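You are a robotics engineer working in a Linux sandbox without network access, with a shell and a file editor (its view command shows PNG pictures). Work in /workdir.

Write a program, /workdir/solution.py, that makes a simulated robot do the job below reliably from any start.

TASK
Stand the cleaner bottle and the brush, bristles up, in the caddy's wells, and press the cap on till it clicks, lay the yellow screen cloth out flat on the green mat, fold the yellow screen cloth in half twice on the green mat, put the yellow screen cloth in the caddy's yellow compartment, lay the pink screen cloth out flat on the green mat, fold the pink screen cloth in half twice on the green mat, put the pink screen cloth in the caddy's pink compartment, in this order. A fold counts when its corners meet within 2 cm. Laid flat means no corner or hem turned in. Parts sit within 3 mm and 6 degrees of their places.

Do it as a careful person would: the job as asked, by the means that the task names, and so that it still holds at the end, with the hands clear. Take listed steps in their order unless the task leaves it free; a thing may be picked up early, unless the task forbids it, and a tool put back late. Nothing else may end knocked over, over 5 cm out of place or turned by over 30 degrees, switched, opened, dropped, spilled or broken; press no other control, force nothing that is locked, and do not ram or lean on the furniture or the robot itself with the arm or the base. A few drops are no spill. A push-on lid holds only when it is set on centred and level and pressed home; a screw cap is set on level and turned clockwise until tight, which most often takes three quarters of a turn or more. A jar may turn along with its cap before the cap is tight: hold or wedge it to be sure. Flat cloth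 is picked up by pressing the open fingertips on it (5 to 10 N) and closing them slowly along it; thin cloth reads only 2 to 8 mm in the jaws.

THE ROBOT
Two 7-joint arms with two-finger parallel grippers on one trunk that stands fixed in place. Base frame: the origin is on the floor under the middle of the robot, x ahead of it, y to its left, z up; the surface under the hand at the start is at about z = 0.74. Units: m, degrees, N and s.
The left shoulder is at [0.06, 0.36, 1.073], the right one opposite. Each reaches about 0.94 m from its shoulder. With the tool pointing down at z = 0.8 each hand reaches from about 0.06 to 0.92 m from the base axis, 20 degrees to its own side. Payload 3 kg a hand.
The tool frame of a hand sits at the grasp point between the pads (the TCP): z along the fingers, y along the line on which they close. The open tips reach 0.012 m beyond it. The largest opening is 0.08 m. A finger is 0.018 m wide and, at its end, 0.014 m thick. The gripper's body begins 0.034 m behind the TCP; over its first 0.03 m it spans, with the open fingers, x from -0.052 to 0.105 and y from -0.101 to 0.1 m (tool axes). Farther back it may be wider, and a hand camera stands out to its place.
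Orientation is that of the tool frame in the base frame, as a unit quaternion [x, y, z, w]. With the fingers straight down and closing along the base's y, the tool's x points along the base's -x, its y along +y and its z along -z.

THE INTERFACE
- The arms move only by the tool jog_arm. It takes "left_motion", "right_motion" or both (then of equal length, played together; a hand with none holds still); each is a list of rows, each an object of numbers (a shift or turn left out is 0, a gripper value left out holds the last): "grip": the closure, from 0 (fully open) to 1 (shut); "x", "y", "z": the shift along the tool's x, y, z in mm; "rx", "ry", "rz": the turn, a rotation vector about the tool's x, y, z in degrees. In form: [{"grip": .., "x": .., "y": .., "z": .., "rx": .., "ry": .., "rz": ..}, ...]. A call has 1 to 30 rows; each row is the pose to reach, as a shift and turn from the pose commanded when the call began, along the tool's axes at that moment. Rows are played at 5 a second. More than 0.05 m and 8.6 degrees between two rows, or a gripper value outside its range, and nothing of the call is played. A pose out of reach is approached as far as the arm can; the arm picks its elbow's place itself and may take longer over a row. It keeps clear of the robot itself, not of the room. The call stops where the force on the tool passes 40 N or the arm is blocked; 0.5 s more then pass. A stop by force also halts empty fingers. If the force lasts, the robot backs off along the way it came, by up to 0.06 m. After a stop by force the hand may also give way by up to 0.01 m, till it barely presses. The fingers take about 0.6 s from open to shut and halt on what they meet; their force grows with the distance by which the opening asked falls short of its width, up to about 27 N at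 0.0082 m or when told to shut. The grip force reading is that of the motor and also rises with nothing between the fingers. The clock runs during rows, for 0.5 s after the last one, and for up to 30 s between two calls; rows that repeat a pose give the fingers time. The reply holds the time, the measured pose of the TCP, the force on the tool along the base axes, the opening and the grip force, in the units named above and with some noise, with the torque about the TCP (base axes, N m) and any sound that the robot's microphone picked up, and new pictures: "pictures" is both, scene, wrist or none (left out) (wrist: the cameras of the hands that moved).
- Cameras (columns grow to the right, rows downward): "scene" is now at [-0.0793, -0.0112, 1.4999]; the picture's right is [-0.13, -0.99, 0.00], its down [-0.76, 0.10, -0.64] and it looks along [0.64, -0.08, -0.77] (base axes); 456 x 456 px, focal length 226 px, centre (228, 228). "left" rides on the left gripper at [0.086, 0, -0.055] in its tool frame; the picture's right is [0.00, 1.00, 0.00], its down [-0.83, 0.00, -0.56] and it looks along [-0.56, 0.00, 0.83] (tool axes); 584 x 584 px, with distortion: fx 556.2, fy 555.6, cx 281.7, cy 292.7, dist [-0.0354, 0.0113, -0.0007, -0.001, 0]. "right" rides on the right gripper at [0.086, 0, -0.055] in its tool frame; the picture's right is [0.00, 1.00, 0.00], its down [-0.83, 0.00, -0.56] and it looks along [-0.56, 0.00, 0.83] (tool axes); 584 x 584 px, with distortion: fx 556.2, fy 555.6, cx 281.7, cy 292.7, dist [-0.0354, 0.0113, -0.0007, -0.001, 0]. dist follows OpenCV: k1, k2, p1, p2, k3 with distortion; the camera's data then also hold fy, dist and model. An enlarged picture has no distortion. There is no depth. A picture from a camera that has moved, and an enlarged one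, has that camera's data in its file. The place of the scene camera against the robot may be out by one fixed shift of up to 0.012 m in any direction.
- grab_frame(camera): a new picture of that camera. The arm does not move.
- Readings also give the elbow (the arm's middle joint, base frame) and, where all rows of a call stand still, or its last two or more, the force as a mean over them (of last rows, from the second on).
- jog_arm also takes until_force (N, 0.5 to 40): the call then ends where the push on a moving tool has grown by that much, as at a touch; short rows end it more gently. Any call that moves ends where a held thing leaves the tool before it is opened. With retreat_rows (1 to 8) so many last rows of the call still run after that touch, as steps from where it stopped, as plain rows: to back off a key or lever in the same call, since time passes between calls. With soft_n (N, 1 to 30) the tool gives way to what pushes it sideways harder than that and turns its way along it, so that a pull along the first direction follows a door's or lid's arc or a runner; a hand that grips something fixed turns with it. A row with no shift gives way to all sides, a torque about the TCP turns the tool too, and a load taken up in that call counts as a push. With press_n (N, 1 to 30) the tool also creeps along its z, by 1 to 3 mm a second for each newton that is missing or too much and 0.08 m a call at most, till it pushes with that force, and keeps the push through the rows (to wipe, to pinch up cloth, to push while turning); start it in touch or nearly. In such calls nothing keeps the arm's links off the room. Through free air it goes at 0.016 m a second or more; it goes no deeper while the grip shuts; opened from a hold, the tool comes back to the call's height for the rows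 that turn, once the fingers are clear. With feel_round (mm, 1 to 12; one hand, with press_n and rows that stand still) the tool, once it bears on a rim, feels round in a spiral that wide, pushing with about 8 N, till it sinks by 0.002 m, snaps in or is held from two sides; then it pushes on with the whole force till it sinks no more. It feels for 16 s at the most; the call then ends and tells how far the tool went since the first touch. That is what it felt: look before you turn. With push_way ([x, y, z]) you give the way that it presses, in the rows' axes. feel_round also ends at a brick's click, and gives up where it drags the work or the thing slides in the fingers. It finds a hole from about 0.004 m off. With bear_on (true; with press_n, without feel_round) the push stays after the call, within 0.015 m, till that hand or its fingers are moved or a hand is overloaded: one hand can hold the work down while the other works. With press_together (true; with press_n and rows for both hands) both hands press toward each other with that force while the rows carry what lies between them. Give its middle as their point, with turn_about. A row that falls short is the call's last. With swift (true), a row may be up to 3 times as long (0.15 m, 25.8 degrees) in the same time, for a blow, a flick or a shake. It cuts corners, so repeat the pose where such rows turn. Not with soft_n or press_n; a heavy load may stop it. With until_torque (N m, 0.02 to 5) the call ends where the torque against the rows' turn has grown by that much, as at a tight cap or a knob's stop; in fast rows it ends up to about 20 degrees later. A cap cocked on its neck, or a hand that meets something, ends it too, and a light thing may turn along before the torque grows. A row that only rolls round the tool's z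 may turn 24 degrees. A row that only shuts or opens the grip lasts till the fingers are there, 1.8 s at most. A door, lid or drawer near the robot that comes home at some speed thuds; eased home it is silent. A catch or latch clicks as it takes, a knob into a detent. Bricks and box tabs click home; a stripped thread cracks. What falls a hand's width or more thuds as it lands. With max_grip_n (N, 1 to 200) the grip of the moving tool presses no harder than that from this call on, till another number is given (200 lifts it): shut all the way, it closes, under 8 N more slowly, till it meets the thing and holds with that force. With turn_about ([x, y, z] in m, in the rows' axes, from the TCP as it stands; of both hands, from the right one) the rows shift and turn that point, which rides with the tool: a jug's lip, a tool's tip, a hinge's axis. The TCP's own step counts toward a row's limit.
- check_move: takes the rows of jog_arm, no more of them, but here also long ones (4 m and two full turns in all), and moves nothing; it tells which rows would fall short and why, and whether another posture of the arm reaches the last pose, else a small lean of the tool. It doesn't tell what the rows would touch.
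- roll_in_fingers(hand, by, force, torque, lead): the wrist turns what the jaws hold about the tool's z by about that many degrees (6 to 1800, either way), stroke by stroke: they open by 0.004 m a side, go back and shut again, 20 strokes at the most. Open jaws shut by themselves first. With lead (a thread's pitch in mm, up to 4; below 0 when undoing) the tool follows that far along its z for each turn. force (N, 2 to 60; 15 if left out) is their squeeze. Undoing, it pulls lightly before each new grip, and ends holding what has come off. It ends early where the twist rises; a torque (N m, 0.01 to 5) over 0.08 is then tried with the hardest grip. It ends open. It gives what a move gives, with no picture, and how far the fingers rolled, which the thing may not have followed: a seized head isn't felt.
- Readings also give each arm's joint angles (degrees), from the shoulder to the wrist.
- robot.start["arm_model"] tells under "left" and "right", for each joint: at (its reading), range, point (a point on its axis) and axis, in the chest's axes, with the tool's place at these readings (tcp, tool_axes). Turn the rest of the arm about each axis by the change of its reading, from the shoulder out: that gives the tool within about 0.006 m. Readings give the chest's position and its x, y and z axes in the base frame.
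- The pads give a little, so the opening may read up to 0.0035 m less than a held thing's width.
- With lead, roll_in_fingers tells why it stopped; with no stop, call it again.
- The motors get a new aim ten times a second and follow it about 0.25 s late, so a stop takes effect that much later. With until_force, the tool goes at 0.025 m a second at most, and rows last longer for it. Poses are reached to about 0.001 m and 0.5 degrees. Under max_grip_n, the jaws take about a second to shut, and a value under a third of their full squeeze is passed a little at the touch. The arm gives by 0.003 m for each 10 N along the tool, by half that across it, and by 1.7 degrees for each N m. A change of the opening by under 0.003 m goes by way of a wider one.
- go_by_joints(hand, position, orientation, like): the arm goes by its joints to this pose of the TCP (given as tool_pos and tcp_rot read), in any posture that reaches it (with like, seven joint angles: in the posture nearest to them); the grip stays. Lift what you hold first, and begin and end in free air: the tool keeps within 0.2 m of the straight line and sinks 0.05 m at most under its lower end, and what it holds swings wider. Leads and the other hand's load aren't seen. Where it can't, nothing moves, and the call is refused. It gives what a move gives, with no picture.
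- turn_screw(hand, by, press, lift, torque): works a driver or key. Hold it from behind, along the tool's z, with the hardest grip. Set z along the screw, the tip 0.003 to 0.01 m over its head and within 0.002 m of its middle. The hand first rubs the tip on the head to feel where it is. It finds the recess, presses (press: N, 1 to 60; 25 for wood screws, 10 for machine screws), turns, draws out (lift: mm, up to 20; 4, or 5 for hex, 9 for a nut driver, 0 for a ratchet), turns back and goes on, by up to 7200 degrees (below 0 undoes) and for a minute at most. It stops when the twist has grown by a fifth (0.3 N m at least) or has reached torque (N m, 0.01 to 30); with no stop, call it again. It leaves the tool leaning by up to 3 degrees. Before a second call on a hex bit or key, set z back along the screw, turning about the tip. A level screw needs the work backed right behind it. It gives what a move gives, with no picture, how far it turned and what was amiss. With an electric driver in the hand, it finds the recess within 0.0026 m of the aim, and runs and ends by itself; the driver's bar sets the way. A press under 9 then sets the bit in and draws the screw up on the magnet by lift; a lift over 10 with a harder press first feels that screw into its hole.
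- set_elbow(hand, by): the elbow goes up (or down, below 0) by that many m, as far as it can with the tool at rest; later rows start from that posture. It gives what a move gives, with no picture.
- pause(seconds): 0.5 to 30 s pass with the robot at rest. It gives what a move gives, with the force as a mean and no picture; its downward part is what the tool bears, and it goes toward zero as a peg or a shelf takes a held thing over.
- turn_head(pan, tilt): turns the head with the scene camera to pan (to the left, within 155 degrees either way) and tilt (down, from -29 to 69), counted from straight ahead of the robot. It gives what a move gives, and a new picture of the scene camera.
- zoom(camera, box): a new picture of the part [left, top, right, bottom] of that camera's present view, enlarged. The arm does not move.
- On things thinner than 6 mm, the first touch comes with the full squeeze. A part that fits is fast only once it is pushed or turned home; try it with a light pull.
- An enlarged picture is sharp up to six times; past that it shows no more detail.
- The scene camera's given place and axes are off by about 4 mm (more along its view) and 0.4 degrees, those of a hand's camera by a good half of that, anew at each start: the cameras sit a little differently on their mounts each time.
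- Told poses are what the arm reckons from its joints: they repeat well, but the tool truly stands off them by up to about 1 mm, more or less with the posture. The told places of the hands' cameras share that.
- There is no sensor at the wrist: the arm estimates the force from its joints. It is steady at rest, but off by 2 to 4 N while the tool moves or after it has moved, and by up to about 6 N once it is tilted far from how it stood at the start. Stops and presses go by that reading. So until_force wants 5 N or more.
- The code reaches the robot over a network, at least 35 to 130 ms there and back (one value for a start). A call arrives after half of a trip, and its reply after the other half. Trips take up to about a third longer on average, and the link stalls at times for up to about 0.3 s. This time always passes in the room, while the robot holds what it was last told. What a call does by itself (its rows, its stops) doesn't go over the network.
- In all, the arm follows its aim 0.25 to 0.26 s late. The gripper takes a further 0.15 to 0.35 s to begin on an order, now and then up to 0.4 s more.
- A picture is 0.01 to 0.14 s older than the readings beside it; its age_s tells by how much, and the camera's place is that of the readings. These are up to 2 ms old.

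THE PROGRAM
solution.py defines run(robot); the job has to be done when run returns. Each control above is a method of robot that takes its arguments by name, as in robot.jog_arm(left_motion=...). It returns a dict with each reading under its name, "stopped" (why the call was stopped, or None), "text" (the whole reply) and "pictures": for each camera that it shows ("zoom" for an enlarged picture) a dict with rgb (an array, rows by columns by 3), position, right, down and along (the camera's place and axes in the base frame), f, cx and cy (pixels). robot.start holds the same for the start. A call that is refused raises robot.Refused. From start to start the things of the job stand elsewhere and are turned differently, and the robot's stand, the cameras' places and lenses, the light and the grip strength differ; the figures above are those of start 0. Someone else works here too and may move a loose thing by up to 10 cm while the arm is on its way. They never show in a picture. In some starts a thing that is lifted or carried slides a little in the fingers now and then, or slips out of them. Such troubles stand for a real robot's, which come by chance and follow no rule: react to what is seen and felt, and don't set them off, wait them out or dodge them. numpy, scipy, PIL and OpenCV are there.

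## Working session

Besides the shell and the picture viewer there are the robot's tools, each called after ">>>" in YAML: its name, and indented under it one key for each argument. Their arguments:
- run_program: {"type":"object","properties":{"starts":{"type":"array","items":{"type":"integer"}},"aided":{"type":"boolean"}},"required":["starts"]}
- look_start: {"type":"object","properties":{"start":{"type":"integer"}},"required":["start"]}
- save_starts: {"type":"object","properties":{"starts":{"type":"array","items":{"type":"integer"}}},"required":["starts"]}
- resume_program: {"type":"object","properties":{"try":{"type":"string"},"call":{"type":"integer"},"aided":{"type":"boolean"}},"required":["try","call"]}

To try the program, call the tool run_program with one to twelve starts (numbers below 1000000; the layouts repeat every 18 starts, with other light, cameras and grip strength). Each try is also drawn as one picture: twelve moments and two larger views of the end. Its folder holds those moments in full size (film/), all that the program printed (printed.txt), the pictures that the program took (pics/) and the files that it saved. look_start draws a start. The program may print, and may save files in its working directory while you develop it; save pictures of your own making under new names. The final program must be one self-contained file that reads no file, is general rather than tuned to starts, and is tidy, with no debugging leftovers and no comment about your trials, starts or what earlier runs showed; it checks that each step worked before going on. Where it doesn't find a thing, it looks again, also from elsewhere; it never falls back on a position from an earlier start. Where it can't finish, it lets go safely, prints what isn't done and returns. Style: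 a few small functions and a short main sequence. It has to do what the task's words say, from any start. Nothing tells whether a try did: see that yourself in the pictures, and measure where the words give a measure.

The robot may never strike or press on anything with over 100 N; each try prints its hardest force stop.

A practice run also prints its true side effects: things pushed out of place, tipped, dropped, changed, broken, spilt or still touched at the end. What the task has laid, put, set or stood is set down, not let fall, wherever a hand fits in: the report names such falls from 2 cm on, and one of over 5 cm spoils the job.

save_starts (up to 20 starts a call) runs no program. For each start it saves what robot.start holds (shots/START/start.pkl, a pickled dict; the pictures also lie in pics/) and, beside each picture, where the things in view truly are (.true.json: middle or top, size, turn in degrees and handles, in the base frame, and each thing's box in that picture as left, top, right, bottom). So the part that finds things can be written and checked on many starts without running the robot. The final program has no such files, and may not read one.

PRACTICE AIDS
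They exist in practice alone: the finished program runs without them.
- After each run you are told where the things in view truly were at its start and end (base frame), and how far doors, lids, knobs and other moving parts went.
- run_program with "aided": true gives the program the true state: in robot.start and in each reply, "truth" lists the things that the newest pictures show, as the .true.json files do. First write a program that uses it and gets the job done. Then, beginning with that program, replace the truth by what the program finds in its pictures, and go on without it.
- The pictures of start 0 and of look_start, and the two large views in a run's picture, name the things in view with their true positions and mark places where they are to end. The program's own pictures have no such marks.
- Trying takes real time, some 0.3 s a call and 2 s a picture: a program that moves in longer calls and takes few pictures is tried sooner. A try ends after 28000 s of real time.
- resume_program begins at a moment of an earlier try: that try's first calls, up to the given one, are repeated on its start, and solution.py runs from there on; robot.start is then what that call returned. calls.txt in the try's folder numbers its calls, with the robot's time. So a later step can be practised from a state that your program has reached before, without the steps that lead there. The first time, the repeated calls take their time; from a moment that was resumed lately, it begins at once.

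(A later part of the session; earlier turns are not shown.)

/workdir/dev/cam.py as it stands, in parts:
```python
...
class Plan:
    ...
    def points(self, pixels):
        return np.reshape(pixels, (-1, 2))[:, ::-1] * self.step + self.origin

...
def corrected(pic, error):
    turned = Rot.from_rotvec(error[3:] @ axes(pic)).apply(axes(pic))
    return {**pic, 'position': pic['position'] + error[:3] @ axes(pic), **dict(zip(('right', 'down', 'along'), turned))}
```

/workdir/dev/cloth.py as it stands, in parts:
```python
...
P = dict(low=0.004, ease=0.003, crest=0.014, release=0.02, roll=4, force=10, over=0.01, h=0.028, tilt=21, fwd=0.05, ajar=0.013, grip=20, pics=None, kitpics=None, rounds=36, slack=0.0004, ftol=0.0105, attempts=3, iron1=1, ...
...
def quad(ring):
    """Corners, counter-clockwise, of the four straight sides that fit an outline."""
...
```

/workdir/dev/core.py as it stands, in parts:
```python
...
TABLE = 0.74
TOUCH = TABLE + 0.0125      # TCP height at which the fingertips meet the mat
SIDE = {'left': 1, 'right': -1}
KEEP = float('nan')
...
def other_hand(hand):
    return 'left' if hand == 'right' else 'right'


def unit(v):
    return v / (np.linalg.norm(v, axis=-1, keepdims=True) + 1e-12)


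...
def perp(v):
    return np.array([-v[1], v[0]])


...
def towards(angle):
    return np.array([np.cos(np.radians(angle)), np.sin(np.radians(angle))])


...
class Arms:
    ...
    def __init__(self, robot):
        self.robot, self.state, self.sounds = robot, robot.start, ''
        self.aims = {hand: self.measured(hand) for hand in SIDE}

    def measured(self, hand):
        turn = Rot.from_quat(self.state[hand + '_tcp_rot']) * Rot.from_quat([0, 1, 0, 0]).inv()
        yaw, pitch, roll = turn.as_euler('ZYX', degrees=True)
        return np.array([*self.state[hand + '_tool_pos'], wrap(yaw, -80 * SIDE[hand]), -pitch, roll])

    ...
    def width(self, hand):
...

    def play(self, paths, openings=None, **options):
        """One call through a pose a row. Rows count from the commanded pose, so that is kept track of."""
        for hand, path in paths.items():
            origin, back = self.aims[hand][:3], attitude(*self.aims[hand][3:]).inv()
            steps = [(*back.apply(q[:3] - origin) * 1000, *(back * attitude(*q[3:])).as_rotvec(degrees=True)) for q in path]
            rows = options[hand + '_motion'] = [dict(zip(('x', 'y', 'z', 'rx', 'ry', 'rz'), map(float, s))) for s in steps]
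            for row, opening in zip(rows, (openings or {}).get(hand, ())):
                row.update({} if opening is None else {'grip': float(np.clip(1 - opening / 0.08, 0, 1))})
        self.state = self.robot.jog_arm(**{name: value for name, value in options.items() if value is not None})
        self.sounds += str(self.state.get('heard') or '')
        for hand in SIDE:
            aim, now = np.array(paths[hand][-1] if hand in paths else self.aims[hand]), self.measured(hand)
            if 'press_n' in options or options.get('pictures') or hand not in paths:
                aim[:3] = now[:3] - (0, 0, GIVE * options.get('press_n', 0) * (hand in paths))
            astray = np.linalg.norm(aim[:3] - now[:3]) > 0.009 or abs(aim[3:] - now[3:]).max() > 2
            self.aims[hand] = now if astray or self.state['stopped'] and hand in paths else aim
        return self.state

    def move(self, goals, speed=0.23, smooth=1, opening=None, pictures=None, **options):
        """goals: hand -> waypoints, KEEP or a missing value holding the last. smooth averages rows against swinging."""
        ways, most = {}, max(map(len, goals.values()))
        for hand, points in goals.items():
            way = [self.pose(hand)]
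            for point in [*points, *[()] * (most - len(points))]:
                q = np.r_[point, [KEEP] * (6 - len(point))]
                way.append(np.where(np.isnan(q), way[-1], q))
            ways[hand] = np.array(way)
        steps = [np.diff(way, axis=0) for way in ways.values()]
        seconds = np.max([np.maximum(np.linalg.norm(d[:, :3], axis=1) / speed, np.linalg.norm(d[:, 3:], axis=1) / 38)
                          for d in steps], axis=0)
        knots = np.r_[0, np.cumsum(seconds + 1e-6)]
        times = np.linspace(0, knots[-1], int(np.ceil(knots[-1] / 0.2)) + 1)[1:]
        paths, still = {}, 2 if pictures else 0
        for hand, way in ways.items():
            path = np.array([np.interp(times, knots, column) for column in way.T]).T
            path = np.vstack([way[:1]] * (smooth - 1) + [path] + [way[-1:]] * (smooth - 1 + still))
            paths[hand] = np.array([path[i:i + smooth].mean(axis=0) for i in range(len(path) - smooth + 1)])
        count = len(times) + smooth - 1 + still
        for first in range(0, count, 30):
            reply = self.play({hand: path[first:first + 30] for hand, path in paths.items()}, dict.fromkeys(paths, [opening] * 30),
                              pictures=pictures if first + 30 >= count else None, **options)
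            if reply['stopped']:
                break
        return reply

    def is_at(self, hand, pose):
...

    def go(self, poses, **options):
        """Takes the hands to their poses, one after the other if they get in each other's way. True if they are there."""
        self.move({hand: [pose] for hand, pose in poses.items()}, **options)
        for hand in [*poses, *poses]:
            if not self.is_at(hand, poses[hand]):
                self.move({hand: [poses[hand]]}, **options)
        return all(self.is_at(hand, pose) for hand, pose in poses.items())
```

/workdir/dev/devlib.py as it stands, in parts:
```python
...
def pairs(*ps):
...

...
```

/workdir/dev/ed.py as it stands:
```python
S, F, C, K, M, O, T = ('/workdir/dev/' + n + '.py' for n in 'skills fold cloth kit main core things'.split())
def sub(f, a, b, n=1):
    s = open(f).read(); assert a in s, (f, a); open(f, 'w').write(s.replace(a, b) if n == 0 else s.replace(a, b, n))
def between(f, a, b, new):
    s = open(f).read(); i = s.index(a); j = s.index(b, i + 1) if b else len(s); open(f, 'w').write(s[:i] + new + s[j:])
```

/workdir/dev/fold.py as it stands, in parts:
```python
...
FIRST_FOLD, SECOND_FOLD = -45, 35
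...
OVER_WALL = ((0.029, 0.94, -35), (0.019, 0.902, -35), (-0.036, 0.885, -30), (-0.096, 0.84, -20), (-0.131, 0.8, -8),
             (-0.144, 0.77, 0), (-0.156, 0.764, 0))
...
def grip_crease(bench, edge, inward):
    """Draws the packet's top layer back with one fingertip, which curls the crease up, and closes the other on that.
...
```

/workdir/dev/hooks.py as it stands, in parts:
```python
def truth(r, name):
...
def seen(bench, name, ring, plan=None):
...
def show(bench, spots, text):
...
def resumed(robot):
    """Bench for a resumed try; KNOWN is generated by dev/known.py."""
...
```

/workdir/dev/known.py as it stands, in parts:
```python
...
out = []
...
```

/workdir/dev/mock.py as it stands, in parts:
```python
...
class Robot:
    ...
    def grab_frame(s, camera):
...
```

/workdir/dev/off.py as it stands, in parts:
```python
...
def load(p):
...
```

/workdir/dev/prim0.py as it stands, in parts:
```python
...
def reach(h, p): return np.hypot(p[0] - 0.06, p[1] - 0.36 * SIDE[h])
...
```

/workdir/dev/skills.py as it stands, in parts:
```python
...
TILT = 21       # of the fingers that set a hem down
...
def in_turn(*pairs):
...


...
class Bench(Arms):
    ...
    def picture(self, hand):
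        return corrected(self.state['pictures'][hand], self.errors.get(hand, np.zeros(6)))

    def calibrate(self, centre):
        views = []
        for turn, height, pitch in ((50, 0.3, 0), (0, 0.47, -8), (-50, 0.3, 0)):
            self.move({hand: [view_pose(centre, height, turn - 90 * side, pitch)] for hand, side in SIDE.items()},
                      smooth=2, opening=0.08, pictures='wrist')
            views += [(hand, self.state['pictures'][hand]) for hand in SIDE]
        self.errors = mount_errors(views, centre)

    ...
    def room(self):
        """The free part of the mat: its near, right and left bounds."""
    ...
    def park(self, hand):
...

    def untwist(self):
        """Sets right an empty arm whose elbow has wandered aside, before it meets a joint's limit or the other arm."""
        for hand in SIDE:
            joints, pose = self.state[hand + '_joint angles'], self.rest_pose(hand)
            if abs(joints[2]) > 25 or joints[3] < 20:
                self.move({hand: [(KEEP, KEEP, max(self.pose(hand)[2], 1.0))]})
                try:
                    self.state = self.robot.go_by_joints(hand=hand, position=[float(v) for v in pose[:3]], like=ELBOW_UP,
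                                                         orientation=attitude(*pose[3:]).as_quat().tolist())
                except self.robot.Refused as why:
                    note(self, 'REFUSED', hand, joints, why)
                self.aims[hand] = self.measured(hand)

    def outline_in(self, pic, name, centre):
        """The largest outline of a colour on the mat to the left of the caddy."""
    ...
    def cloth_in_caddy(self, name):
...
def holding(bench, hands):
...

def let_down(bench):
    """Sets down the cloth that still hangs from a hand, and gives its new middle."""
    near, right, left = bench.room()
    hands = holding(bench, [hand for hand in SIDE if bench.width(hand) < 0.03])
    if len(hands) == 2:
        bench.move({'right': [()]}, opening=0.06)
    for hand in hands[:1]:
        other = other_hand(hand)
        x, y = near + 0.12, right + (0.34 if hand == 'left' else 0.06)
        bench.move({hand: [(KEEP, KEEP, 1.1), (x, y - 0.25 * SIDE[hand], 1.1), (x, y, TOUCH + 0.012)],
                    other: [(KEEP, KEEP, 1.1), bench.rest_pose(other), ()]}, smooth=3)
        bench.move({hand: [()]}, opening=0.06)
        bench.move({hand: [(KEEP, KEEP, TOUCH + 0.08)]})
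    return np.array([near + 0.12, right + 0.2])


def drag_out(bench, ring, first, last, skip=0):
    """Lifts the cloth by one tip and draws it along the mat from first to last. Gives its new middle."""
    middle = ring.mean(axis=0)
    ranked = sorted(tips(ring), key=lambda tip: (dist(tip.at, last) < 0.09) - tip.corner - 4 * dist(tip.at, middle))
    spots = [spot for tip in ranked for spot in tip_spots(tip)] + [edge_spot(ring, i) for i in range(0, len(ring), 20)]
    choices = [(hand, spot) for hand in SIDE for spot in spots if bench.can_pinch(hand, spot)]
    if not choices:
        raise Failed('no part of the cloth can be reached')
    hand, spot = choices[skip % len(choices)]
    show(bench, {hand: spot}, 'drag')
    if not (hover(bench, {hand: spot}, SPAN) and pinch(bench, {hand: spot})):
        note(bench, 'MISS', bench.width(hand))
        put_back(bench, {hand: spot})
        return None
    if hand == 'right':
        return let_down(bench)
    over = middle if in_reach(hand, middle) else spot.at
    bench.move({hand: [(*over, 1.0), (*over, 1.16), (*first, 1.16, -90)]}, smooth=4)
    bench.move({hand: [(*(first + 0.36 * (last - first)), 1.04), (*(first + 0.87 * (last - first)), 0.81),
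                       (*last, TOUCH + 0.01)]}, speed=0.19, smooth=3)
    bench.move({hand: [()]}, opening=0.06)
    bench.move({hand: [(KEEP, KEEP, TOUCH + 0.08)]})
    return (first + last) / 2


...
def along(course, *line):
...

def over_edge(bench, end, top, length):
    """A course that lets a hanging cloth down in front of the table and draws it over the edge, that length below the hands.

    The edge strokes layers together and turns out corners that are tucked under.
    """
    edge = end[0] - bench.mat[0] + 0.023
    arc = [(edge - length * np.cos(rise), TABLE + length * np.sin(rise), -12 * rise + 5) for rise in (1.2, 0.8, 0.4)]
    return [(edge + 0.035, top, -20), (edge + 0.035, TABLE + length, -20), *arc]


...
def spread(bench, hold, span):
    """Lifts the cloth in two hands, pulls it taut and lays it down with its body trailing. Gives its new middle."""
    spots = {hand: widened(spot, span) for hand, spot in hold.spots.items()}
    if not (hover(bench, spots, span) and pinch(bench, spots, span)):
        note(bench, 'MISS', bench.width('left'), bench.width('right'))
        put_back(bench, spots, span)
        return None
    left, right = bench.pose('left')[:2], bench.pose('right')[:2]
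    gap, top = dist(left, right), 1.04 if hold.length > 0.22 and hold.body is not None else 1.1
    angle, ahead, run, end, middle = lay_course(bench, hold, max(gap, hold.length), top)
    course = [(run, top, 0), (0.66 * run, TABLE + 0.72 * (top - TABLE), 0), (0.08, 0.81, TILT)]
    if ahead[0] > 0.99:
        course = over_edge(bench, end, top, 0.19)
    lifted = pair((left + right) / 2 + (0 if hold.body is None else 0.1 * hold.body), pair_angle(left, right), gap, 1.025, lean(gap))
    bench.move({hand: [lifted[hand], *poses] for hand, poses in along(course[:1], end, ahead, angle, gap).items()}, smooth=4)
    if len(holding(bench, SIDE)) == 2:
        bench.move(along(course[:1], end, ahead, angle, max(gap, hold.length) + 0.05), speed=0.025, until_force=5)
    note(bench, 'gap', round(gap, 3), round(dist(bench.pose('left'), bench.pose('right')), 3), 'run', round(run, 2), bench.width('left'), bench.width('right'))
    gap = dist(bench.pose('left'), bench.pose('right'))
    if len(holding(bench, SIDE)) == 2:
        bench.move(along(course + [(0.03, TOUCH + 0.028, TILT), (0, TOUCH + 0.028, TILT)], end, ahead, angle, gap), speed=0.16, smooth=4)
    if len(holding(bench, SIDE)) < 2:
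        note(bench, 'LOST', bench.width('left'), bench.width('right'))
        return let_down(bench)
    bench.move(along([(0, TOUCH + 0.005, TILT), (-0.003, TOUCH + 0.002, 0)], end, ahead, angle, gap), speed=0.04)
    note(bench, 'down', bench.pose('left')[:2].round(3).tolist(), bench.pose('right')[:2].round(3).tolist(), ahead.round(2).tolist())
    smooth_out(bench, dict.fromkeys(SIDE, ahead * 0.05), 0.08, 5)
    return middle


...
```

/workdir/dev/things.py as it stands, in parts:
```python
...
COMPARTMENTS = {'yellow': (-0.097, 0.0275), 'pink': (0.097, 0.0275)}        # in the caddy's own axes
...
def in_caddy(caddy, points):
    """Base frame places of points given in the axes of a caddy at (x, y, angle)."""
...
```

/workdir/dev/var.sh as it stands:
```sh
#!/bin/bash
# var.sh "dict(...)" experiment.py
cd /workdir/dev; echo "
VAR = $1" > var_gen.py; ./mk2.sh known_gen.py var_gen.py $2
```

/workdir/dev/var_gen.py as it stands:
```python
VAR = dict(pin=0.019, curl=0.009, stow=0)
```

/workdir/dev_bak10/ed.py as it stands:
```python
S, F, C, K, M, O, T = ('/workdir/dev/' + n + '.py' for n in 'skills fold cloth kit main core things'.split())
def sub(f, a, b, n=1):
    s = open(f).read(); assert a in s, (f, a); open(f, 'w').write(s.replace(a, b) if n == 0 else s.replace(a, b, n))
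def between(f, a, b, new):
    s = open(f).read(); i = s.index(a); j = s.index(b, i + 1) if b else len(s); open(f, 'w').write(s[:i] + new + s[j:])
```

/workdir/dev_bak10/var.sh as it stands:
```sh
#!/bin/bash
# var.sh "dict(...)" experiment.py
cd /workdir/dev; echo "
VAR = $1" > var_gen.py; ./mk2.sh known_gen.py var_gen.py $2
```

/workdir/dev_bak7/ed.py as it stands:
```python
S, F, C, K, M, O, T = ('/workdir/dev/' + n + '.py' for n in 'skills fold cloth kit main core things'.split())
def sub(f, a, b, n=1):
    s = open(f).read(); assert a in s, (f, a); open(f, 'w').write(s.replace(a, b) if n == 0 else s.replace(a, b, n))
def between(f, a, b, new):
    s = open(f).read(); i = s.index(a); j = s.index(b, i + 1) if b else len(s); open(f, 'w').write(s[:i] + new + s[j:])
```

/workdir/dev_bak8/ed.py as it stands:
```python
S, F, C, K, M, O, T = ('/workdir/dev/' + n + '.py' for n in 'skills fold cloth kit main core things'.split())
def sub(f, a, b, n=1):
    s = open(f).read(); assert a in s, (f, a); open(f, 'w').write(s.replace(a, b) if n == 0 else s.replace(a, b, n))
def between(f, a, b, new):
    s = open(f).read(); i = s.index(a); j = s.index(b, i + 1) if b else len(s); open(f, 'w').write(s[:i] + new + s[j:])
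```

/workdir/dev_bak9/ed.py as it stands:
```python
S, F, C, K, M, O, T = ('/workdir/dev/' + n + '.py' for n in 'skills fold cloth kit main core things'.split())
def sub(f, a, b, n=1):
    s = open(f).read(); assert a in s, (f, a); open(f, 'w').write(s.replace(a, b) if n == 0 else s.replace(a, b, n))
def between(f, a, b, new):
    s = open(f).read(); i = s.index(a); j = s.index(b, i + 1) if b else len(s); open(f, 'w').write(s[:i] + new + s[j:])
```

```bash
cd /workdir; cp -r dev dev_bak11; python3 - <<'E'
exec(open('/workdir/dev/ed.py').read())
# (b) stop a long move where a call falls short
sub(O, """            if reply['stopped']:
                break
        return reply
""", """            if reply['stopped'] or self.fell_short:
                break
        return reply
""")
sub(O, "self.robot, self.state, self.sounds = robot, robot.start, ''", "self.robot, self.state, self.sounds, self.fell_short = robot, robot.start, '', False")
sub(O, """        for hand in SIDE:
            aim, now = np.array(paths[hand][-1] if hand in paths else self.aims[hand]), self.measured(hand)
""", """        self.fell_short = False
        for hand in SIDE:
            aim, now = np.array(paths[hand][-1] if hand in paths else self.aims[hand]), self.measured(hand)
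""")
sub(O, """            self.aims[hand] = now if astray or""", """            self.fell_short |= astray and hand in paths
            self.aims[hand] = now if astray or""")
sub(O, """    def go(self, poses, **options):""", """    def reach(self, goals, **options):
        \"\"\"A move that tells whether the hands have got to their last waypoints.\"\"\"
        self.move(goals, **options)
        return all(self.is_at(hand, points[-1]) for hand, points in goals.items())

    def go(self, poses, **options):""")
sub(S, """        return corrected(self.state['pictures'][hand], self.errors.get(hand, np.zeros(6)))
""", """        reply = self.state if hand in (self.state.get('pictures') or {}) else self.robot.grab_frame(camera=hand)
        return corrected(reply['pictures'][hand], self.errors.get(hand, np.zeros(6)))
""")
sub(S, "views += [(hand, self.state['pictures'][hand]) for hand in SIDE]", "views += [(hand, self.picture(hand)) for hand in SIDE]")
# (a) tilt at the table's edge
sub(S, """    arc = [(edge - length * np.cos(rise), TABLE + length * np.sin(rise), -12 * rise + 5) for rise in (1.2, 0.8, 0.4)]
    return [(edge + 0.035, top, -20), (edge + 0.035, TABLE + length, -20), *arc]
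""", """    tilt = -np.clip(300 * (0.375 - bench.mat[0]), 20, 35)       # close to the trunk, the elbows would fold up
    arc = [(edge - length * np.cos(rise), TABLE + length * np.sin(rise), tilt * (0.6 * rise - 0.25)) for rise in (1.2, 0.8, 0.4)]
    return [(edge + 0.035, top, tilt), (edge + 0.035, TABLE + length, tilt), *arc]
""")
# (c) let_down
between(S, "def let_down(bench):", "def drag_out(", '''def let_down(bench):
    """Sets down the cloth that still hangs from a hand, and gives its new middle."""
    near, right, left = bench.room()
    hands = holding(bench, [hand for hand in SIDE if bench.width(hand) < 0.03])
    if len(hands) == 2:
        bench.move({'right': [()]}, opening=0.06)
    for hand in hands[:1]:
        x, y = near + 0.12, right + (0.34 if hand == 'left' else 0.06)
        for _ in range(3):
            bench.go({name: (KEEP, KEEP, 1.1) for name in SIDE})
            bench.park(other_hand(hand))
            above = (x, y - 0.25 * SIDE[hand], 1.1, -90 * SIDE[hand], 0, 0)
            if bench.reach({hand: [above, (x, y, TOUCH + 0.012)]}, smooth=3):
                break
            bench.untwist(always=True)
        bench.move({hand: [()]}, opening=0.06)
        bench.move({hand: [(KEEP, KEEP, TOUCH + 0.08)]})
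    return np.array([near + 0.12, right + 0.2])


''')
sub(S, '''    def untwist(self):
        """Sets right an empty arm whose elbow has wandered aside, before it meets a joint's limit or the other arm."""''', '''    def untwist(self, always=False):
        """Sets right an arm whose elbow has wandered aside, before it meets a joint's limit or the other arm."""''')
sub(S, "if abs(joints[2]) > 25 or joints[3] < 20:", "if always or abs(joints[2]) > 25 or joints[3] < 20:")
# (d) arrival checks
sub(S, """    if len(holding(bench, SIDE)) == 2:
        bench.move(along(course + [(0.03, TOUCH + 0.028, TILT), (0, TOUCH + 0.028, TILT)], end, ahead, angle, gap), speed=0.16, smooth=4)
    if len(holding(bench, SIDE)) < 2:
""", """    if not draw_along(bench, along(course + [(0.03, TOUCH + 0.028, TILT), (0, TOUCH + 0.028, TILT)], end, ahead, angle, gap), 0.16):
""")
sub(S, """def over_edge(""", '''def draw_along(bench, goals, speed):
    """Takes a cloth along a course with both hands. True if they get to its end and still have the cloth."""
    return len(holding(bench, SIDE)) == 2 and bench.reach(goals, speed=speed, smooth=4) and len(holding(bench, SIDE)) == 2


def over_edge(''')
sub(F, """    if len(holding(bench, SIDE)) == 2:
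        bench.move(in_turn(*pairs[1:]), speed=0.1, smooth=4)
    if len(holding(bench, SIDE)) < 2:
""", """    if not draw_along(bench, in_turn(*pairs[1:]), 0.1):
""")
sub(S, """    bench.move({hand: [(*(first + 0.36 * (last - first)), 1.04), (*(first + 0.87 * (last - first)), 0.81),
                       (*last, TOUCH + 0.01)]}, speed=0.19, smooth=3)
""", """    way = [(*(first + part * (last - first)), z) for part, z in ((0.36, 1.04), (0.87, 0.81), (1, TOUCH + 0.01))]
    if not bench.reach({hand: way}, speed=0.19, smooth=3):
        return let_down(bench)
""")
E
python3 - <<'E'
import json,re
# how often did a spread's laying move fall short in run 075 (so that the new check would fire)?
for s in range(96,108):
    L=[json.loads(l) for l in open(f'/workdir/runs/075_start{s}/log.jsonl')]
    out=[]
    for d in L:
        if 'reply' in d:
            t=d['reply'].get('text','')
            m=re.search(r'[^\n]*(short|reach|limit)[^\n]*',t)
            if m: out.append((d['n'],m.group(0)[:110]))
    print(s,len(out),out[:4])
E
```

```text
96 0 []
97 10 [(47, 'stopped in row 10 (left hand): the force on the tool passed its limit at 40 N (the readings are from after the'), (86, 'stopped in row 8 (left hand): the force on the tool passed its limit at 40 N (the readings are from after the '), (87, 'stopped in row 9 (left hand): the force on the tool passed its limit at 40 N (the readings are from after the '), (109, 'right hand out of reach, approached as far as the arm can: row 16 (row 16: the arm is stretched; short by 0.00')]
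98 10 [(63, 'stopped in row 8 (left hand): the force on the tool passed its limit at 40 N (the readings are from after the '), (64, 'stopped in row 7 (left hand): the force on the tool passed its limit at 40 N (the readings are from after the '), (65, 'stopped in row 5 (left hand): the force on the tool passed its limit at 40 N (the readings are from after the '), (67, 'right hand out of reach, approached as far as the arm can: row 16 (row 16: the arm is stretched; short by 0.00')]
99 4 [(38, 'stopped in row 7 (left hand): the force on the tool passed its limit at 40 N (the readings are from after the '), (39, 'stopped in row 6 (left hand): the force on the tool passed its limit at 40 N (the readings are from after the '), (40, 'stopped in row 9 (left hand): the force on the tool passed its limit at 40 N (the readings are from after the '), (283, 'left hand out of reach, approached as far as the arm can: row 4 (row 4: the arm would meet the other arm; shor')]
100 4 [(54, 'right hand out of reach, approached as far as the arm can: row 15 (row 15: the arm is stretched; short by 0.01'), (159, 'stopped in row 8 (right hand): the force on the tool passed its limit at 40 N (the readings are from after the'), (160, 'stopped in row 8 (right hand): the force on the tool passed its limit at 40 N (the readings are from after the'), (161, 'stopped in row 9 (right hand): the force on the tool passed its limit at 40 N (the readings are from after the')]
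101 7 [(59, 'stopped in row 11 (left hand): the force on the tool passed its limit at 40 N (the readings are from after the'), (60, 'stopped in row 6 (left hand): the force on the tool passed its limit at 40 N (the readings are from after the '), (62, 'right hand out of reach, approached as far as the arm can: row 17 (row 17: the arm is stretched; short by 0.00'), (183, 'stopped in row 12 (left hand): the force on the tool passed its limit at 40 N (the readings are from after the')]
102 15 [(61, 'stopped in row 8 (left hand): the force on the tool passed its limit at 40 N (the readings are from after the '), (62, 'stopped in row 9 (left hand): the force on the tool passed its limit at 40 N (the readings are from after the '), (68, 'stopped in row 6 (left hand): the force on the tool passed its limit at 40 N (the readings are from after the '), (69, 'stopped in row 6 (left hand): the force on the tool passed its limit at 40 N (the readings are from after the ')]
103 0 []
104 10 [(126, 'left hand out of reach, approached as far as the arm can: row 4 (row 4: the arm would meet the other arm; shor'), (170, 'stopped in row 12 (left hand): the force on the tool passed its limit at 40 N (the readings are from after the'), (184, 'right hand out of reach, approached as far as the arm can: row 15 (row 15: the arm is stretched; short by 0.01'), (188, 'stopped in row 12 (right hand): the force on the tool passed its limit at 40 N (the readings are from after th')]
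105 10 [(53, 'stopped in row 9 (left hand): the force on the tool passed its limit at 40 N (the readings are from after the '), (54, 'stopped in row 6 (left hand): the force on the tool passed its limit at 40 N (the readings are from after the '), (55, 'stopped in row 8 (left hand): the force on the tool passed its limit at 40 N (the readings are from after the '), (148, 'stopped in row 8 (left hand): the force on the tool passed its limit at 40 N (the readings are from after the ')]
106 4 [(167, 'stopped in row 8 (left hand): the force on the tool passed its limit at 40 N (the readings are from after the '), (168, 'stopped in row 8 (left hand): the force on the tool passed its limit at 40 N (the readings are from after the '), (182, 'right hand out of reach, approached as far as the arm can: row 6 (row 6: the arm is stretched; short by 0.01 m'), (240, 'stopped in row 6 (left hand): the force on the tool passed its limit at 40 N (the readings are from after the ')]
107 3 [(78, 'stopped in row 6 (left hand): the force on the tool passed its limit at 40 N (the readings are from after the '), (125, 'left hand out of reach, approached as far as the arm can: row 12 (row 12: the arm would meet the other arm; sh'), (212, 'left hand out of reach, approached as far as the arm can: row 4 (row 4: the arm would meet the other arm; shor')]
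```

```bash
cd /workdir; python3 - <<'E'
import json,re
for s in (97,98,102,104):
    L=[json.loads(l) for l in open(f'/workdir/runs/075_start{s}/log.jsonl')]
    for d in L:
        if 'reply' in d:
            t=d['reply'].get('text','')
            m=re.search(r'[^\n]*(short|reach|limit)[^\n]*',t)
            if m:
                h='left' if 'left hand' in m.group(0) else 'right'; r=d['reply']; a=d['args']
                print(s,d['n'],h[0],'F' if '40 N' in m.group(0) else m.group(0)[60:130],[round(v,3) for v in r[h+'_tool_pos']],r[h+'_ft_force'],r[h+'_width'],a.get(h+'_motion',[0])[0],a.get('press_n'))
E
grep -h -o "the force on the tool passed[^\n]*" runs/075_start98/log.jsonl | head -1 | cut -c1-500; ls runs/075_start98 | head -20
```

```text
97 47 l F [0.351, 0.302, 0.753] [1.0, 1.4, 1.1] 0.0149 12 7
97 86 l F [0.492, 0.445, 0.755] [2.2, 0.7, 0.9] 0.0495 12 7
97 87 l F [0.494, 0.445, 0.752] [1.7, 1.1, 0.1] 0.0178 12 7
97 109 r ow 16 (row 16: the arm is stretched; short by 0.009 m and 0.0 degrees) [0.731, 0.018, 1.097] [2.2, 0.8, -1.7] 0.0036 16 None
97 225 r ow 11 (row 11: the arm would meet the other arm; short by 0.023 m and  [0.595, 0.11, 1.057] [2.0, 0.4, 1.7] 0.0059 16 None
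97 286 l w 24 (row 24: the arm would meet the robot's body; short by 0.012 m an [0.22, 0.27, 0.92] [2.0, 0.3, -1.2] 0.0026 25 None
97 288 l w 1 (row 1: the arm would meet the robot's body; short by 0.004 m and  [0.22, 0.27, 0.919] [1.8, 1.3, -0.5] 0.0026 30 None
97 290 l w 1 (row 1: the arm would meet the robot's body; short by 0.015 m and  [0.22, 0.27, 0.919] [1.1, 0.6, 0.5] 0.0026 25 None
97 292 l w 1 (row 1: joint 2, 4 at its end (1 is at the shoulder); short by 0.0 [0.222, 0.27, 0.888] [0.8, 0.7, -1.1] 0.0601 2 None
97 293 l w 1 (row 1: the arm would meet the robot's body; short by 0.015 m and  [0.221, 0.27, 0.909] [0.1, 1.7, -1.8] 0.0799 3 None
98 63 l F [0.538, 0.267, 0.752] [0.7, -0.3, -0.6] 0.0429 12 7
98 64 l F [0.539, 0.266, 0.753] [0.5, 0.9, 0.5] 0.0265 11 7
98 65 l F [0.539, 0.267, 0.752] [0.4, 0.2, 0.8] 0.0268 9 7
98 67 r ow 16 (row 16: the arm is stretched; short by 0.006 m and 0.0 degrees) [0.775, -0.076, 1.098] [-1.6, -1.0, 0.4] 0.0026 16 None
98 71 l F [0.494, 0.208, 0.752] [1.4, -0.5, 1.3] 0.0569 12 5
98 72 l F [0.492, 0.208, 0.752] [0.4, 0.9, -0.1] 0.0798 9 5
98 91 r ow 14 (row 14: the arm is stretched; short by 0.005 m and 0.0 degrees) [0.774, -0.074, 1.097] [-2.0, -1.8, -0.2] 0.0026 14 None
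98 124 l w 11 (row 11: the arm would meet the other arm; short by 0.019 m and 5 [0.559, 0.049, 0.841] [0.6, 0.0, 1.1] 0.0598 11 None
98 180 l w 8 (row 8: joint 1, 2 at its end (1 is at the shoulder); short by 0.0 [0.707, 0.017, 0.755] [-1.0, -2.3, 4.1] 0.0494 12 5
98 182 l w 4 (row 4: joint 1 at its end (1 is at the shoulder); short by 0.009  [0.706, 0.015, 0.991] [0.1, 0.0, -0.4] 0.0494 4 None
102 61 l F [0.722, 0.198, 0.753] [0.5, 0.5, -0.7] 0.0277 12 7
102 62 l F [0.733, 0.186, 0.753] [1.0, -1.3, 1.0] 0.0148 9 7
102 68 l F [0.511, 0.223, 0.753] [1.8, 0.3, 1.0] 0.0086 12 5
102 69 l F [0.512, 0.223, 0.753] [0.6, 0.2, 0.4] 0.0133 11 5
102 70 l F [0.513, 0.224, 0.753] [1.7, 0.3, -0.1] 0.0222 11 5
102 95 l F [0.507, 0.292, 0.753] [1.1, 0.9, 1.2] 0.0343 12 5
102 96 l F [0.509, 0.292, 0.753] [2.6, 0.3, -1.2] 0.0491 10 5
102 97 l F [0.505, 0.292, 0.754] [2.1, -0.4, -0.7] 0.08 10 5
102 129 r F [0.618, -0.02, 0.753] [-0.7, -0.6, -0.7] 0.0644 12 5
102 130 r F [0.618, -0.02, 0.753] [-0.8, 0.0, 1.0] 0.0683 9 5
102 131 r F [0.628, -0.025, 0.753] [-0.1, -1.0, -0.7] 0.08 9 5
102 140 r ow 15 (row 15: the arm is stretched; short by 0.012 m and 5.0 degrees) [0.724, 0.037, 1.085] [-0.2, -0.7, -1.7] 0.0027 17 None
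102 267 l F [0.531, 0.483, 0.753] [-1.8, -0.4, -2.4] 0.0367 12 7
102 268 l F [0.534, 0.483, 0.753] [2.7, -1.5, 0.2] 0.0211 10 7
102 279 r ow 16 (row 16: the arm is stretched; short by 0.018 m and 1.0 degrees) [0.716, 0.045, 1.093] [-0.9, 0.0, -1.0] 0.002 17 None
104 126 l w 4 (row 4: the arm would meet the other arm; short by 0.014 m and 0.0 [0.538, 0.104, 0.986] [-0.6, 0.6, 0.2] 0.0297 4 None
104 170 l F [0.442, -0.044, 0.753] [2.3, 0.4, 0.9] 0.0124 12 7
104 184 r ow 15 (row 15: the arm is stretched; short by 0.011 m and 0.0 degrees) [0.733, 0.013, 1.095] [1.6, -0.5, 0.3] 0.0027 16 None
104 188 r F [0.421, -0.037, 0.753] [1.3, -1.4, 0.0] 0.0799 12 5
104 193 l F [0.47, -0.028, 0.753] [-0.5, -0.6, 1.0] 0.0135 12 7
104 218 r ow 17 (row 17: the arm is stretched; short by 0.012 m and 2.0 degrees) [0.732, 0.016, 1.093] [0.4, -0.9, -0.6] 0.0035 18 None
104 222 l F [0.455, 0.279, 0.753] [0.2, -0.3, 0.2] 0.0359 12 5
104 223 l F [0.454, 0.28, 0.753] [-0.9, 1.1, 0.8] 0.0648 10 5
104 258 l w 8 (row 8: the arm would meet the other arm; short by 0.013 m and 3.0 [0.514, 0.103, 0.866] [2.8, 1.1, 3.0] 0.0599 9 None
104 276 l w 4 (row 4: the arm would meet the other arm; short by 0.014 m and 0.0 [0.539, 0.103, 0.986] [-0.8, 0.9, 1.9] 0.03 4 None
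the force on the tool passed its limit at 40 N (the readi
calls.txt
film
film.png
log.jsonl
o0.jpg
o1.jpg
o10.jpg
o11.jpg
o12.jpg
o13.jpg
o14.jpg
o15.jpg
o16.jpg
o17.jpg
o18.jpg
o2.jpg
o3.jpg
o4.jpg
o5.jpg
o6.jpg
```

```bash
cd /workdir; cat > dev/h18.py <<'E'


def rolled(yaw, pitch, roll):
    y, p, r = Rot.from_euler('ZXY', [yaw, roll, -pitch], degrees=True).as_euler('ZYX', degrees=True)
    return y, -p, r

def run(robot):
    robot, bench, start, tag = resumed(robot); name = 'yellow'
    P.update(snaps=1, pin=0.023, curl=0.008, pf=6, level=0, stages=1, course=OVER_WALL, speed=0.08, dy=0.005, skip=('shut',), side=0, off=0); P.update(VAR); print(VAR)
    ring = bench.outline_in(bench.picture("left"), name, np.array([bench.mat[0] + 0.15, bench.room()[1] + 0.1])); seen(bench, name, ring)
    corners = quad(ring)
    a, b = max(zip(corners, np.roll(corners, -1, axis=0)), key=lambda side: sum(side) @ towards(SECOND_FOLD))
    middle, inward = (a + b) / 2 + unit(b - a) * P['off'], perp(unit(b - a))
    P['snaps'] = 0
    ok = grip_crease(bench, middle, inward)
    P['snaps'] = 1
    def state(tag):
        bench.robot.grab_frame(camera='scene')
        t = truth(bench.robot.last_truth, 'yellow screen cloth'); K = np.array(t['own_corners']); p = bench.measured('right')
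        R = Rot.from_euler('z', 90 - p[3], degrees=True)
        print(tag, max(round(1000 * np.linalg.norm(K[i] - K[j])) for i, j in combinations(range(4), 2)), (R.apply(K.mean(0) - p[:3]) * 1000).round().astype(int).tolist(),
              str((R.apply(K - K.mean(0)) * 1000).round().astype(int).tolist()).replace(' ', ''), t['top_z'])
    if P['stages']: state('shut')
    bench.move({'right': [(*(middle + inward * 0.07), 0.85, KEEP, KEEP, 0), (*(middle + inward * 0.12), 0.94)]}, speed=0.1, smooth=3)
    if P['stages']: state('hang')
    wall, angle = in_caddy(bench.caddy, np.add(COMPARTMENTS[name], (0.096, P['dy'] - P['off']))), bench.caddy[2]
    course = [(*(wall + towards(angle) * beyond), z, *(rolled if P['level'] else lambda *a: a)(angle + 90, -12, roll)) for beyond, z, roll in P['course']]
    bench.move({'right': course[:1]}, speed=0.12, smooth=4)
    if P['side']:
        bench.move({'left': [P['side']]}, pictures='wrist')
    if P['stages']:
        state('over')
        for i, c in enumerate(course[1:]):
            bench.move({'right': [c]}, speed=P['speed'], smooth=2); state(f'c{i + 1}')
    else:
        bench.move({'right': course[1:]}, speed=P['speed'], smooth=3); state('laid')
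    bench.move({'right': [()]}, opening=0.02)
    bench.move({'right': [(KEEP, KEEP, 0.9)]}); state('end')
    bench.cloth_in_caddy(name); show(bench, {}, "")
E
python3 dev/known.py 071:95:111 075:96:130 075:103:176 075:106:134 2>&1 | tail -5; for s in 96 103 106 102 105; do grep -n "" runs/075_start$s/calls.txt | head -0; python3 - <<E
import json
L=[json.loads(l) for l in open('runs/075_start$s/log.jsonl')]
i=[k for k,d in enumerate(L) if d.get('note','').startswith('act') and d['note'].endswith('take')][0]
r=[d for d in L[:i] if 'reply' in d][-1]; print($s, r['n'], r['call'], r['pics'], r['reply']['time'], len([d for d in L if 'reply' in d]), len(open('runs/075_start$s/calls.txt').readlines()))
E
done; bash dev/var.sh "dict()" h18.py
```

```text
runs/071_start95 111 261.3
runs/075_start96 130 328.4
runs/075_start103 176 405.6
runs/075_start106 134 334.2
96 130 jog_arm ['right', 'left'] 328.4 275 275
103 176 jog_arm ['right', 'left'] 405.6 320 320
106 134 jog_arm ['right', 'left'] 334.2 290 290
102 234 jog_arm ['right', 'left'] 606.4 301 301
105 115 jog_arm ['right', 'left'] 280.2 292 292
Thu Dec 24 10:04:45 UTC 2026
```

>>> resume_program:
  try: "071_start95"
  call: 111
  aided: true

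```text
start 95: the program ran to its end; ended at 301 s after 28 calls; force stops 0; side effects: none; picture: runs/076_start95/film.png
truly, at the start (base frame, m): cleaning caddy middle [0.726, -0.244, 0.758], turned -95.0 degrees; screen cleaner bottle middle [0.676, -0.24, 0.803], turned -95.0 degrees; dusting brush middle [0.781, -0.188, 0.791], turned -95.0 degrees; bottle cap middle [0.587, -0.167, 0.76], turned 85.0 degrees; yellow screen cloth middle [0.588, 0.358, 0.758], its own corners [[0.528, 0.289, 0.741], [0.577, 0.364, 0.741], [0.634, 0.458, 0.741], [0.671, 0.385, 0.753]], 21% lying open; green mat top [0.707, -0.075, 0.74], turned -90.0 degrees; caddy's yellow compartment top [0.631, -0.209, 0.744], turned -95.0 degrees; pink screen cloth middle [0.825, 0.354, 0.761], its own corners [[0.734, 0.305, 0.741], [0.769, 0.413, 0.742], [0.782, 0.454, 0.769], [0.898, 0.278, 0.767]], 27% lying open; caddy's pink compartment top [0.825, -0.225, 0.744], turned -95.0 degrees
truly, at the end (base frame, m): cleaning caddy middle [0.726, -0.244, 0.758], turned -95.0 degrees; screen cleaner bottle middle [0.638, -0.334, 0.803], turned -94.0 degrees; dusting brush middle [0.747, -0.343, 0.791], turned -45.0 degrees; bottle cap middle [0.638, -0.334, 0.853], turned 145.0 degrees; yellow screen cloth middle [0.63, -0.206, 0.751], its own corners [[0.701, -0.273, 0.75], [0.694, -0.271, 0.751], [0.691, -0.278, 0.745], [0.698, -0.278, 0.747]], 26% lying open; green mat top [0.707, -0.075, 0.74], turned -90.0 degrees; caddy's yellow compartment top [0.631, -0.209, 0.744], turned -95.0 degrees; pink screen cloth middle [0.812, 0.459, 0.763], its own corners [[0.815, 0.381, 0.754], [0.744, 0.471, 0.741], [0.77, 0.512, 0.742], [0.756, 0.423, 0.774]], 15% lying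 open; caddy's pink compartment top [0.825, -0.225, 0.744], turned -95.0 degrees; orange t-shirt middle [0.671, -0.546, 0.793], its own corners (two of the hem, then the upper outer ends) [[0.791, -0.526, 0.795], [0.787, -0.591, 0.79], [0.7, -0.617, 0.791], [0.705, -0.475, 0.793]], the middle of its top edge [0.796, -0.547, 0.789], 28% lying open
{}
shut 15 [128, -68, -17] [[3,3,2],[2,4,4],[-5,-6,-3],[0,-1,-2]] 0.766
hang 21 [10, -68, -147] [[6,3,-4],[6,4,6],[-11,-6,1],[-1,-2,-4]] 0.943
over 35 [4, -64, -143] [[12,-1,-2],[15,3,10],[-18,-1,-2],[-9,-2,-6]] 0.943
c1 33 [3, -63, -143] [[10,-1,-2],[15,3,10],[-16,0,-2],[-8,-2,-5]] 0.906
c2 14 [50, -68, -134] [[3,2,-4],[-1,6,6],[-3,-4,-1],[2,-4,-3]] 0.889
c3 12 [84, -71, -92] [[5,2,1],[-2,5,2],[-5,-4,-3],[2,-3,-2]] 0.843
c4 13 [113, -71, -52] [[6,2,1],[-3,5,3],[-5,-4,-3],[2,-3,-2]] 0.803
c5 11 [125, -69, -22] [[5,2,2],[-3,4,3],[-4,-3,-3],[2,-3,-1]] 0.774
c6 11 [129, -65, -17] [[5,2,2],[-3,4,3],[-4,-3,-3],[2,-3,-1]] 0.773
end 12 [131, -66, -151] [[5,2,2],[-2,4,3],[-5,-3,-3],[2,-3,-1]] 0.769
```

>>> resume_program:
  try: "075_start96"
  call: 130
  aided: true

```text
start 96: the program ran to its end; ended at 371 s after 28 calls; force stops 0; side effects: none; picture: runs/077_start96/film.png
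truly, at the start (base frame, m): cleaning caddy middle [0.636, -0.284, 0.758], turned -89.0 degrees; screen cleaner bottle middle [0.586, -0.285, 0.803], turned -89.0 degrees; dusting brush middle [0.685, -0.224, 0.791], turned -89.0 degrees; bottle cap middle [0.49, -0.222, 0.76], turned 91.0 degrees; yellow screen cloth middle [0.539, 0.308, 0.758], its own corners [[0.479, 0.238, 0.741], [0.527, 0.314, 0.741], [0.584, 0.408, 0.741], [0.621, 0.335, 0.753]], 21% lying open; green mat top [0.657, -0.125, 0.74], turned -90.0 degrees; caddy's yellow compartment top [0.538, -0.259, 0.744], turned -89.0 degrees; pink screen cloth middle [0.82, 0.344, 0.759], its own corners [[0.737, 0.296, 0.775], [0.736, 0.402, 0.741], [0.779, 0.455, 0.768], [0.886, 0.268, 0.752]], 30% lying open; caddy's pink compartment top [0.732, -0.256, 0.744], turned -89.0 degrees; orange t-shirt middle [0.62, -0.597, 0.793], its own corners (two of the hem, then the upper outer ends) [[0.741, -0.576, 0.795], [0.737, -0.641, 0.79], [0.65, -0.668, 0.791], [0.655, -0.525, 0.793]], the middle of its top edge [0.746, -0.597, 0.789], 28% lying open; folded orange t-shirt middle [0.63, -0.603, 0.771], turned -89.0 degrees
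truly, at the end (base frame, m): cleaning caddy middle [0.638, -0.284, 0.758], turned -89.0 degrees; screen cleaner bottle middle [0.56, -0.384, 0.803], turned -91.0 degrees; dusting brush middle [0.669, -0.382, 0.791], turned -29.0 degrees; bottle cap middle [0.56, -0.384, 0.853], turned 28.0 degrees; yellow screen cloth middle [0.536, -0.252, 0.748], its own corners [[0.604, -0.323, 0.752], [0.607, -0.317, 0.745], [0.611, -0.317, 0.747], [0.614, -0.312, 0.747]], 27% lying open; green mat top [0.657, -0.125, 0.74], turned -90.0 degrees; caddy's yellow compartment top [0.54, -0.259, 0.744], turned -89.0 degrees; pink screen cloth middle [0.82, 0.344, 0.759], its own corners [[0.737, 0.296, 0.775], [0.736, 0.402, 0.741], [0.779, 0.455, 0.768], [0.886, 0.268, 0.752]], 30% lying open; caddy's pink compartment top [0.734, -0.256, 0.744], turned -89.0 degrees; orange t-shirt middle [0.62, -0.597, 0.793], its own corners (two of the hem, then the upper outer ends) [[0.741, -0.576, 0.795], [0.737, -0.641, 0.79], [0.65, -0.668, 0.791], [0.655, -0.525, 0.793]], the middle of its top edge [0.746, -0.597, 0.789], 28% lying open
{}
shut 10 [127, -68, -16] [[1,-2,4],[-6,0,-3],[1,0,-1],[3,2,-1]] 0.771
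hang 33 [8, -67, -146] [[12,-10,8],[-15,4,-2],[0,3,-3],[3,4,-3]] 0.941
over 30 [28, -66, -143] [[12,-11,15],[-8,2,-3],[-5,3,-5],[1,5,-5]] 0.942
c1 30 [30, -66, -143] [[12,-11,15],[-7,3,-4],[-4,3,-6],[0,5,-6]] 0.904
c2 18 [54, -67, -136] [[-1,-7,9],[-3,2,-2],[0,0,-3],[4,5,-3]] 0.888
c3 16 [91, -65, -92] [[-5,-6,4],[-3,1,-2],[2,0,0],[5,5,0]] 0.845
c4 17 [119, -62, -52] [[-5,-6,4],[-2,1,-2],[2,0,0],[6,5,0]] 0.807
c5 16 [130, -62, -22] [[-5,-6,4],[-2,1,-2],[2,0,0],[5,5,0]] 0.781
c6 16 [131, -64, -17] [[-5,-6,4],[-2,1,-2],[2,1,0],[6,5,0]] 0.775
end 16 [132, -64, -152] [[-5,-6,4],[-2,0,-3],[2,0,-1],[5,5,-1]] 0.767
```

```bash
cd /workdir; ls runs/077_start96/pics | tail -4; python3 - <<'E'
from PIL import Image
import glob
a=Image.open(sorted(glob.glob('/workdir/runs/077_start96/pics/*right.png'))[-1]).convert('RGB')
b=Image.open(sorted(glob.glob('/workdir/runs/075_start98/pics/*right.png'))[-1]).convert('RGB')
im=Image.new('RGB',(1168,584)); im.paste(a,(0,0)); im.paste(b,(584,0)); im.save('/workdir/view/a.png')
E
```

```text
194_scene.json
194_scene.png
195_right.json
195_right.png
```

View /workdir/view/a.png

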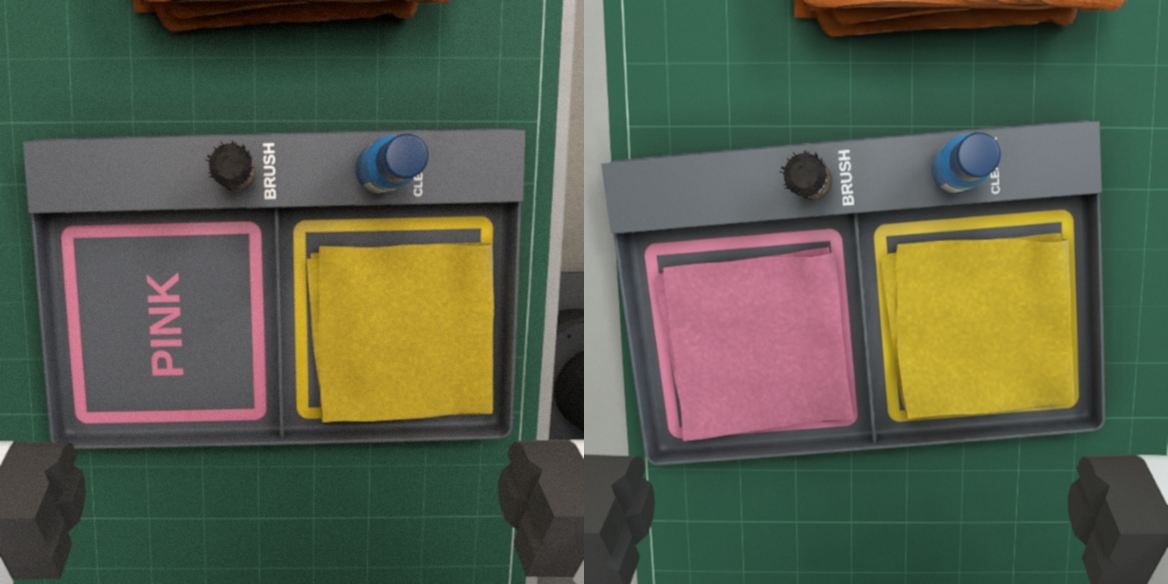

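```bash
cd /workdir; python3 - <<'E'
from PIL import Image
import glob, json
fs=sorted(glob.glob('/workdir/runs/075_start98/pics/*right.png'))[:14]
for f in fs:
    j=json.load(open(f[:-3]+'json')); print(f[-13:], [round(v,2) for v in j['position']],[round(v,2) for v in j['along']])
im=Image.new('RGB',(1168,584)); im.paste(Image.open(fs[6]).convert('RGB'),(0,0)); im.paste(Image.open(fs[8]).convert('RGB'),(584,0)); im.save('/workdir/view/a.png')
E
```

```text
000_right.png [0.49, -0.36, 1.14] [0.56, 0.0, -0.83]
001_right.png [0.74, -0.15, 1.04] [-0.43, 0.36, -0.83]
003_right.png [0.59, -0.24, 1.21] [0.0, 0.44, -0.9]
004_right.png [0.43, -0.14, 1.04] [0.43, 0.36, -0.83]
006_right.png [0.53, -0.44, 1.08] [0.0, 0.56, -0.83]
009_right.png [0.71, -0.54, 1.18] [0.0, 0.41, -0.91]
010_right.png [0.65, -0.42, 0.95] [0.0, 0.56, -0.83]
019_right.png [0.7, -0.53, 1.18] [0.0, 0.41, -0.91]
020_right.png [0.7, -0.53, 1.18] [0.0, 0.41, -0.91]
022_right.png [0.75, -0.36, 0.95] [-0.0, 0.56, -0.83]
036_right.png [0.7, -0.53, 1.18] [-0.0, 0.41, -0.91]
037_right.png [0.49, -0.58, 1.1] [0.43, 0.52, -0.74]
039_right.png [0.7, -0.53, 1.18] [-0.0, 0.41, -0.91]
040_right.png [0.62, -0.32, 0.95] [-0.49, 0.28, -0.82]
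```

View /workdir/view/a.png

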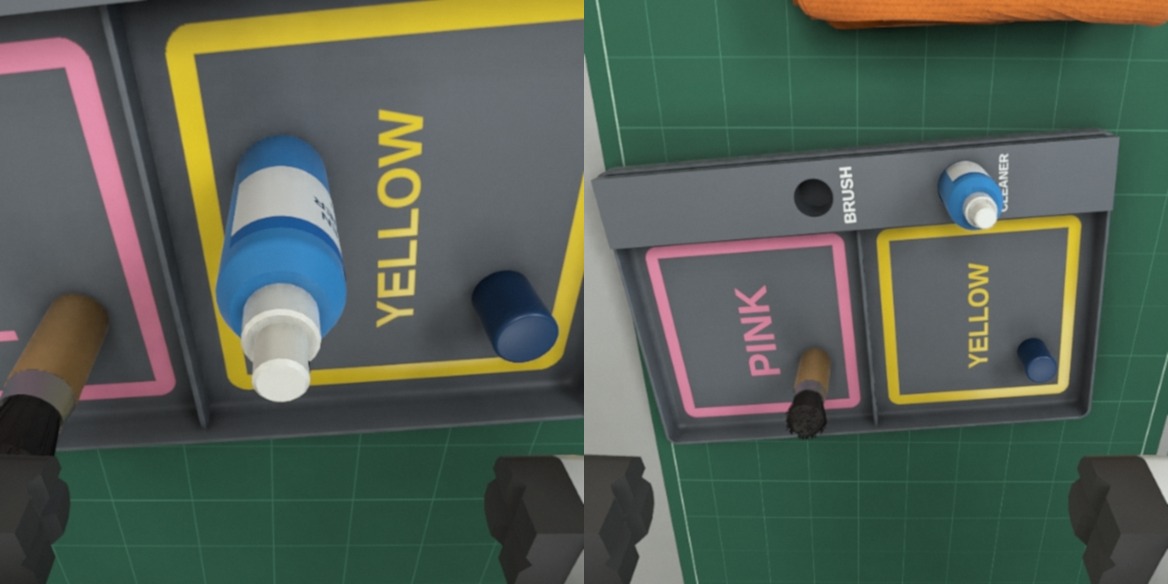

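```bash
cd /workdir; cat dev/off.py | head -20; python3 - <<'E'
from PIL import Image
import glob
im=Image.new('RGB',(1200,600))
for k,(f,box) in enumerate([('010',(150,360,270,480)),('037',(0,0,584,584))]):
    im.paste(Image.open(f'/workdir/runs/075_start98/pics/{f}_right.png').convert('RGB').crop(box).resize((600,600),Image.BICUBIC),(600*k,0))
im.save('/workdir/view/a.png')
E
```

```text
import json, sys, glob, os
from itertools import combinations
exec(open('/workdir/dev/core.py').read()); DEBUG = True
exec(open('/workdir/dev/cam.py').read())
def load(p):
    j = json.load(open(p + '.json'))
    j = j.get('camera', j)
    pic = {k: (np.array(v) if isinstance(v, list) else v) for k, v in j.items()}
    pic['rgb'] = np.ascontiguousarray(cv2.imread(p + '.png')[..., ::-1])
    return pic
exec(open('/workdir/dev/cloth.py').read()); exec(open('/workdir/dev/things.py').read())
def samples(run):
    for d in sorted(glob.glob(f'/workdir/runs/{run}_start*')):
        for l in open(d + '/log.jsonl'):
            j = json.loads(l)
            if j.get('note', '').startswith('seen'):
                w = j['note'].split(' ', 6); n = int(w[1])
                try: K = np.array(eval(w[6][:w[6].index(']]') + 2]))
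                except Exception: continue
                yield d.split('_start')[1] + '.' + str(n), w[2], np.load(f'{d}/ring{n}.npy'), K
```

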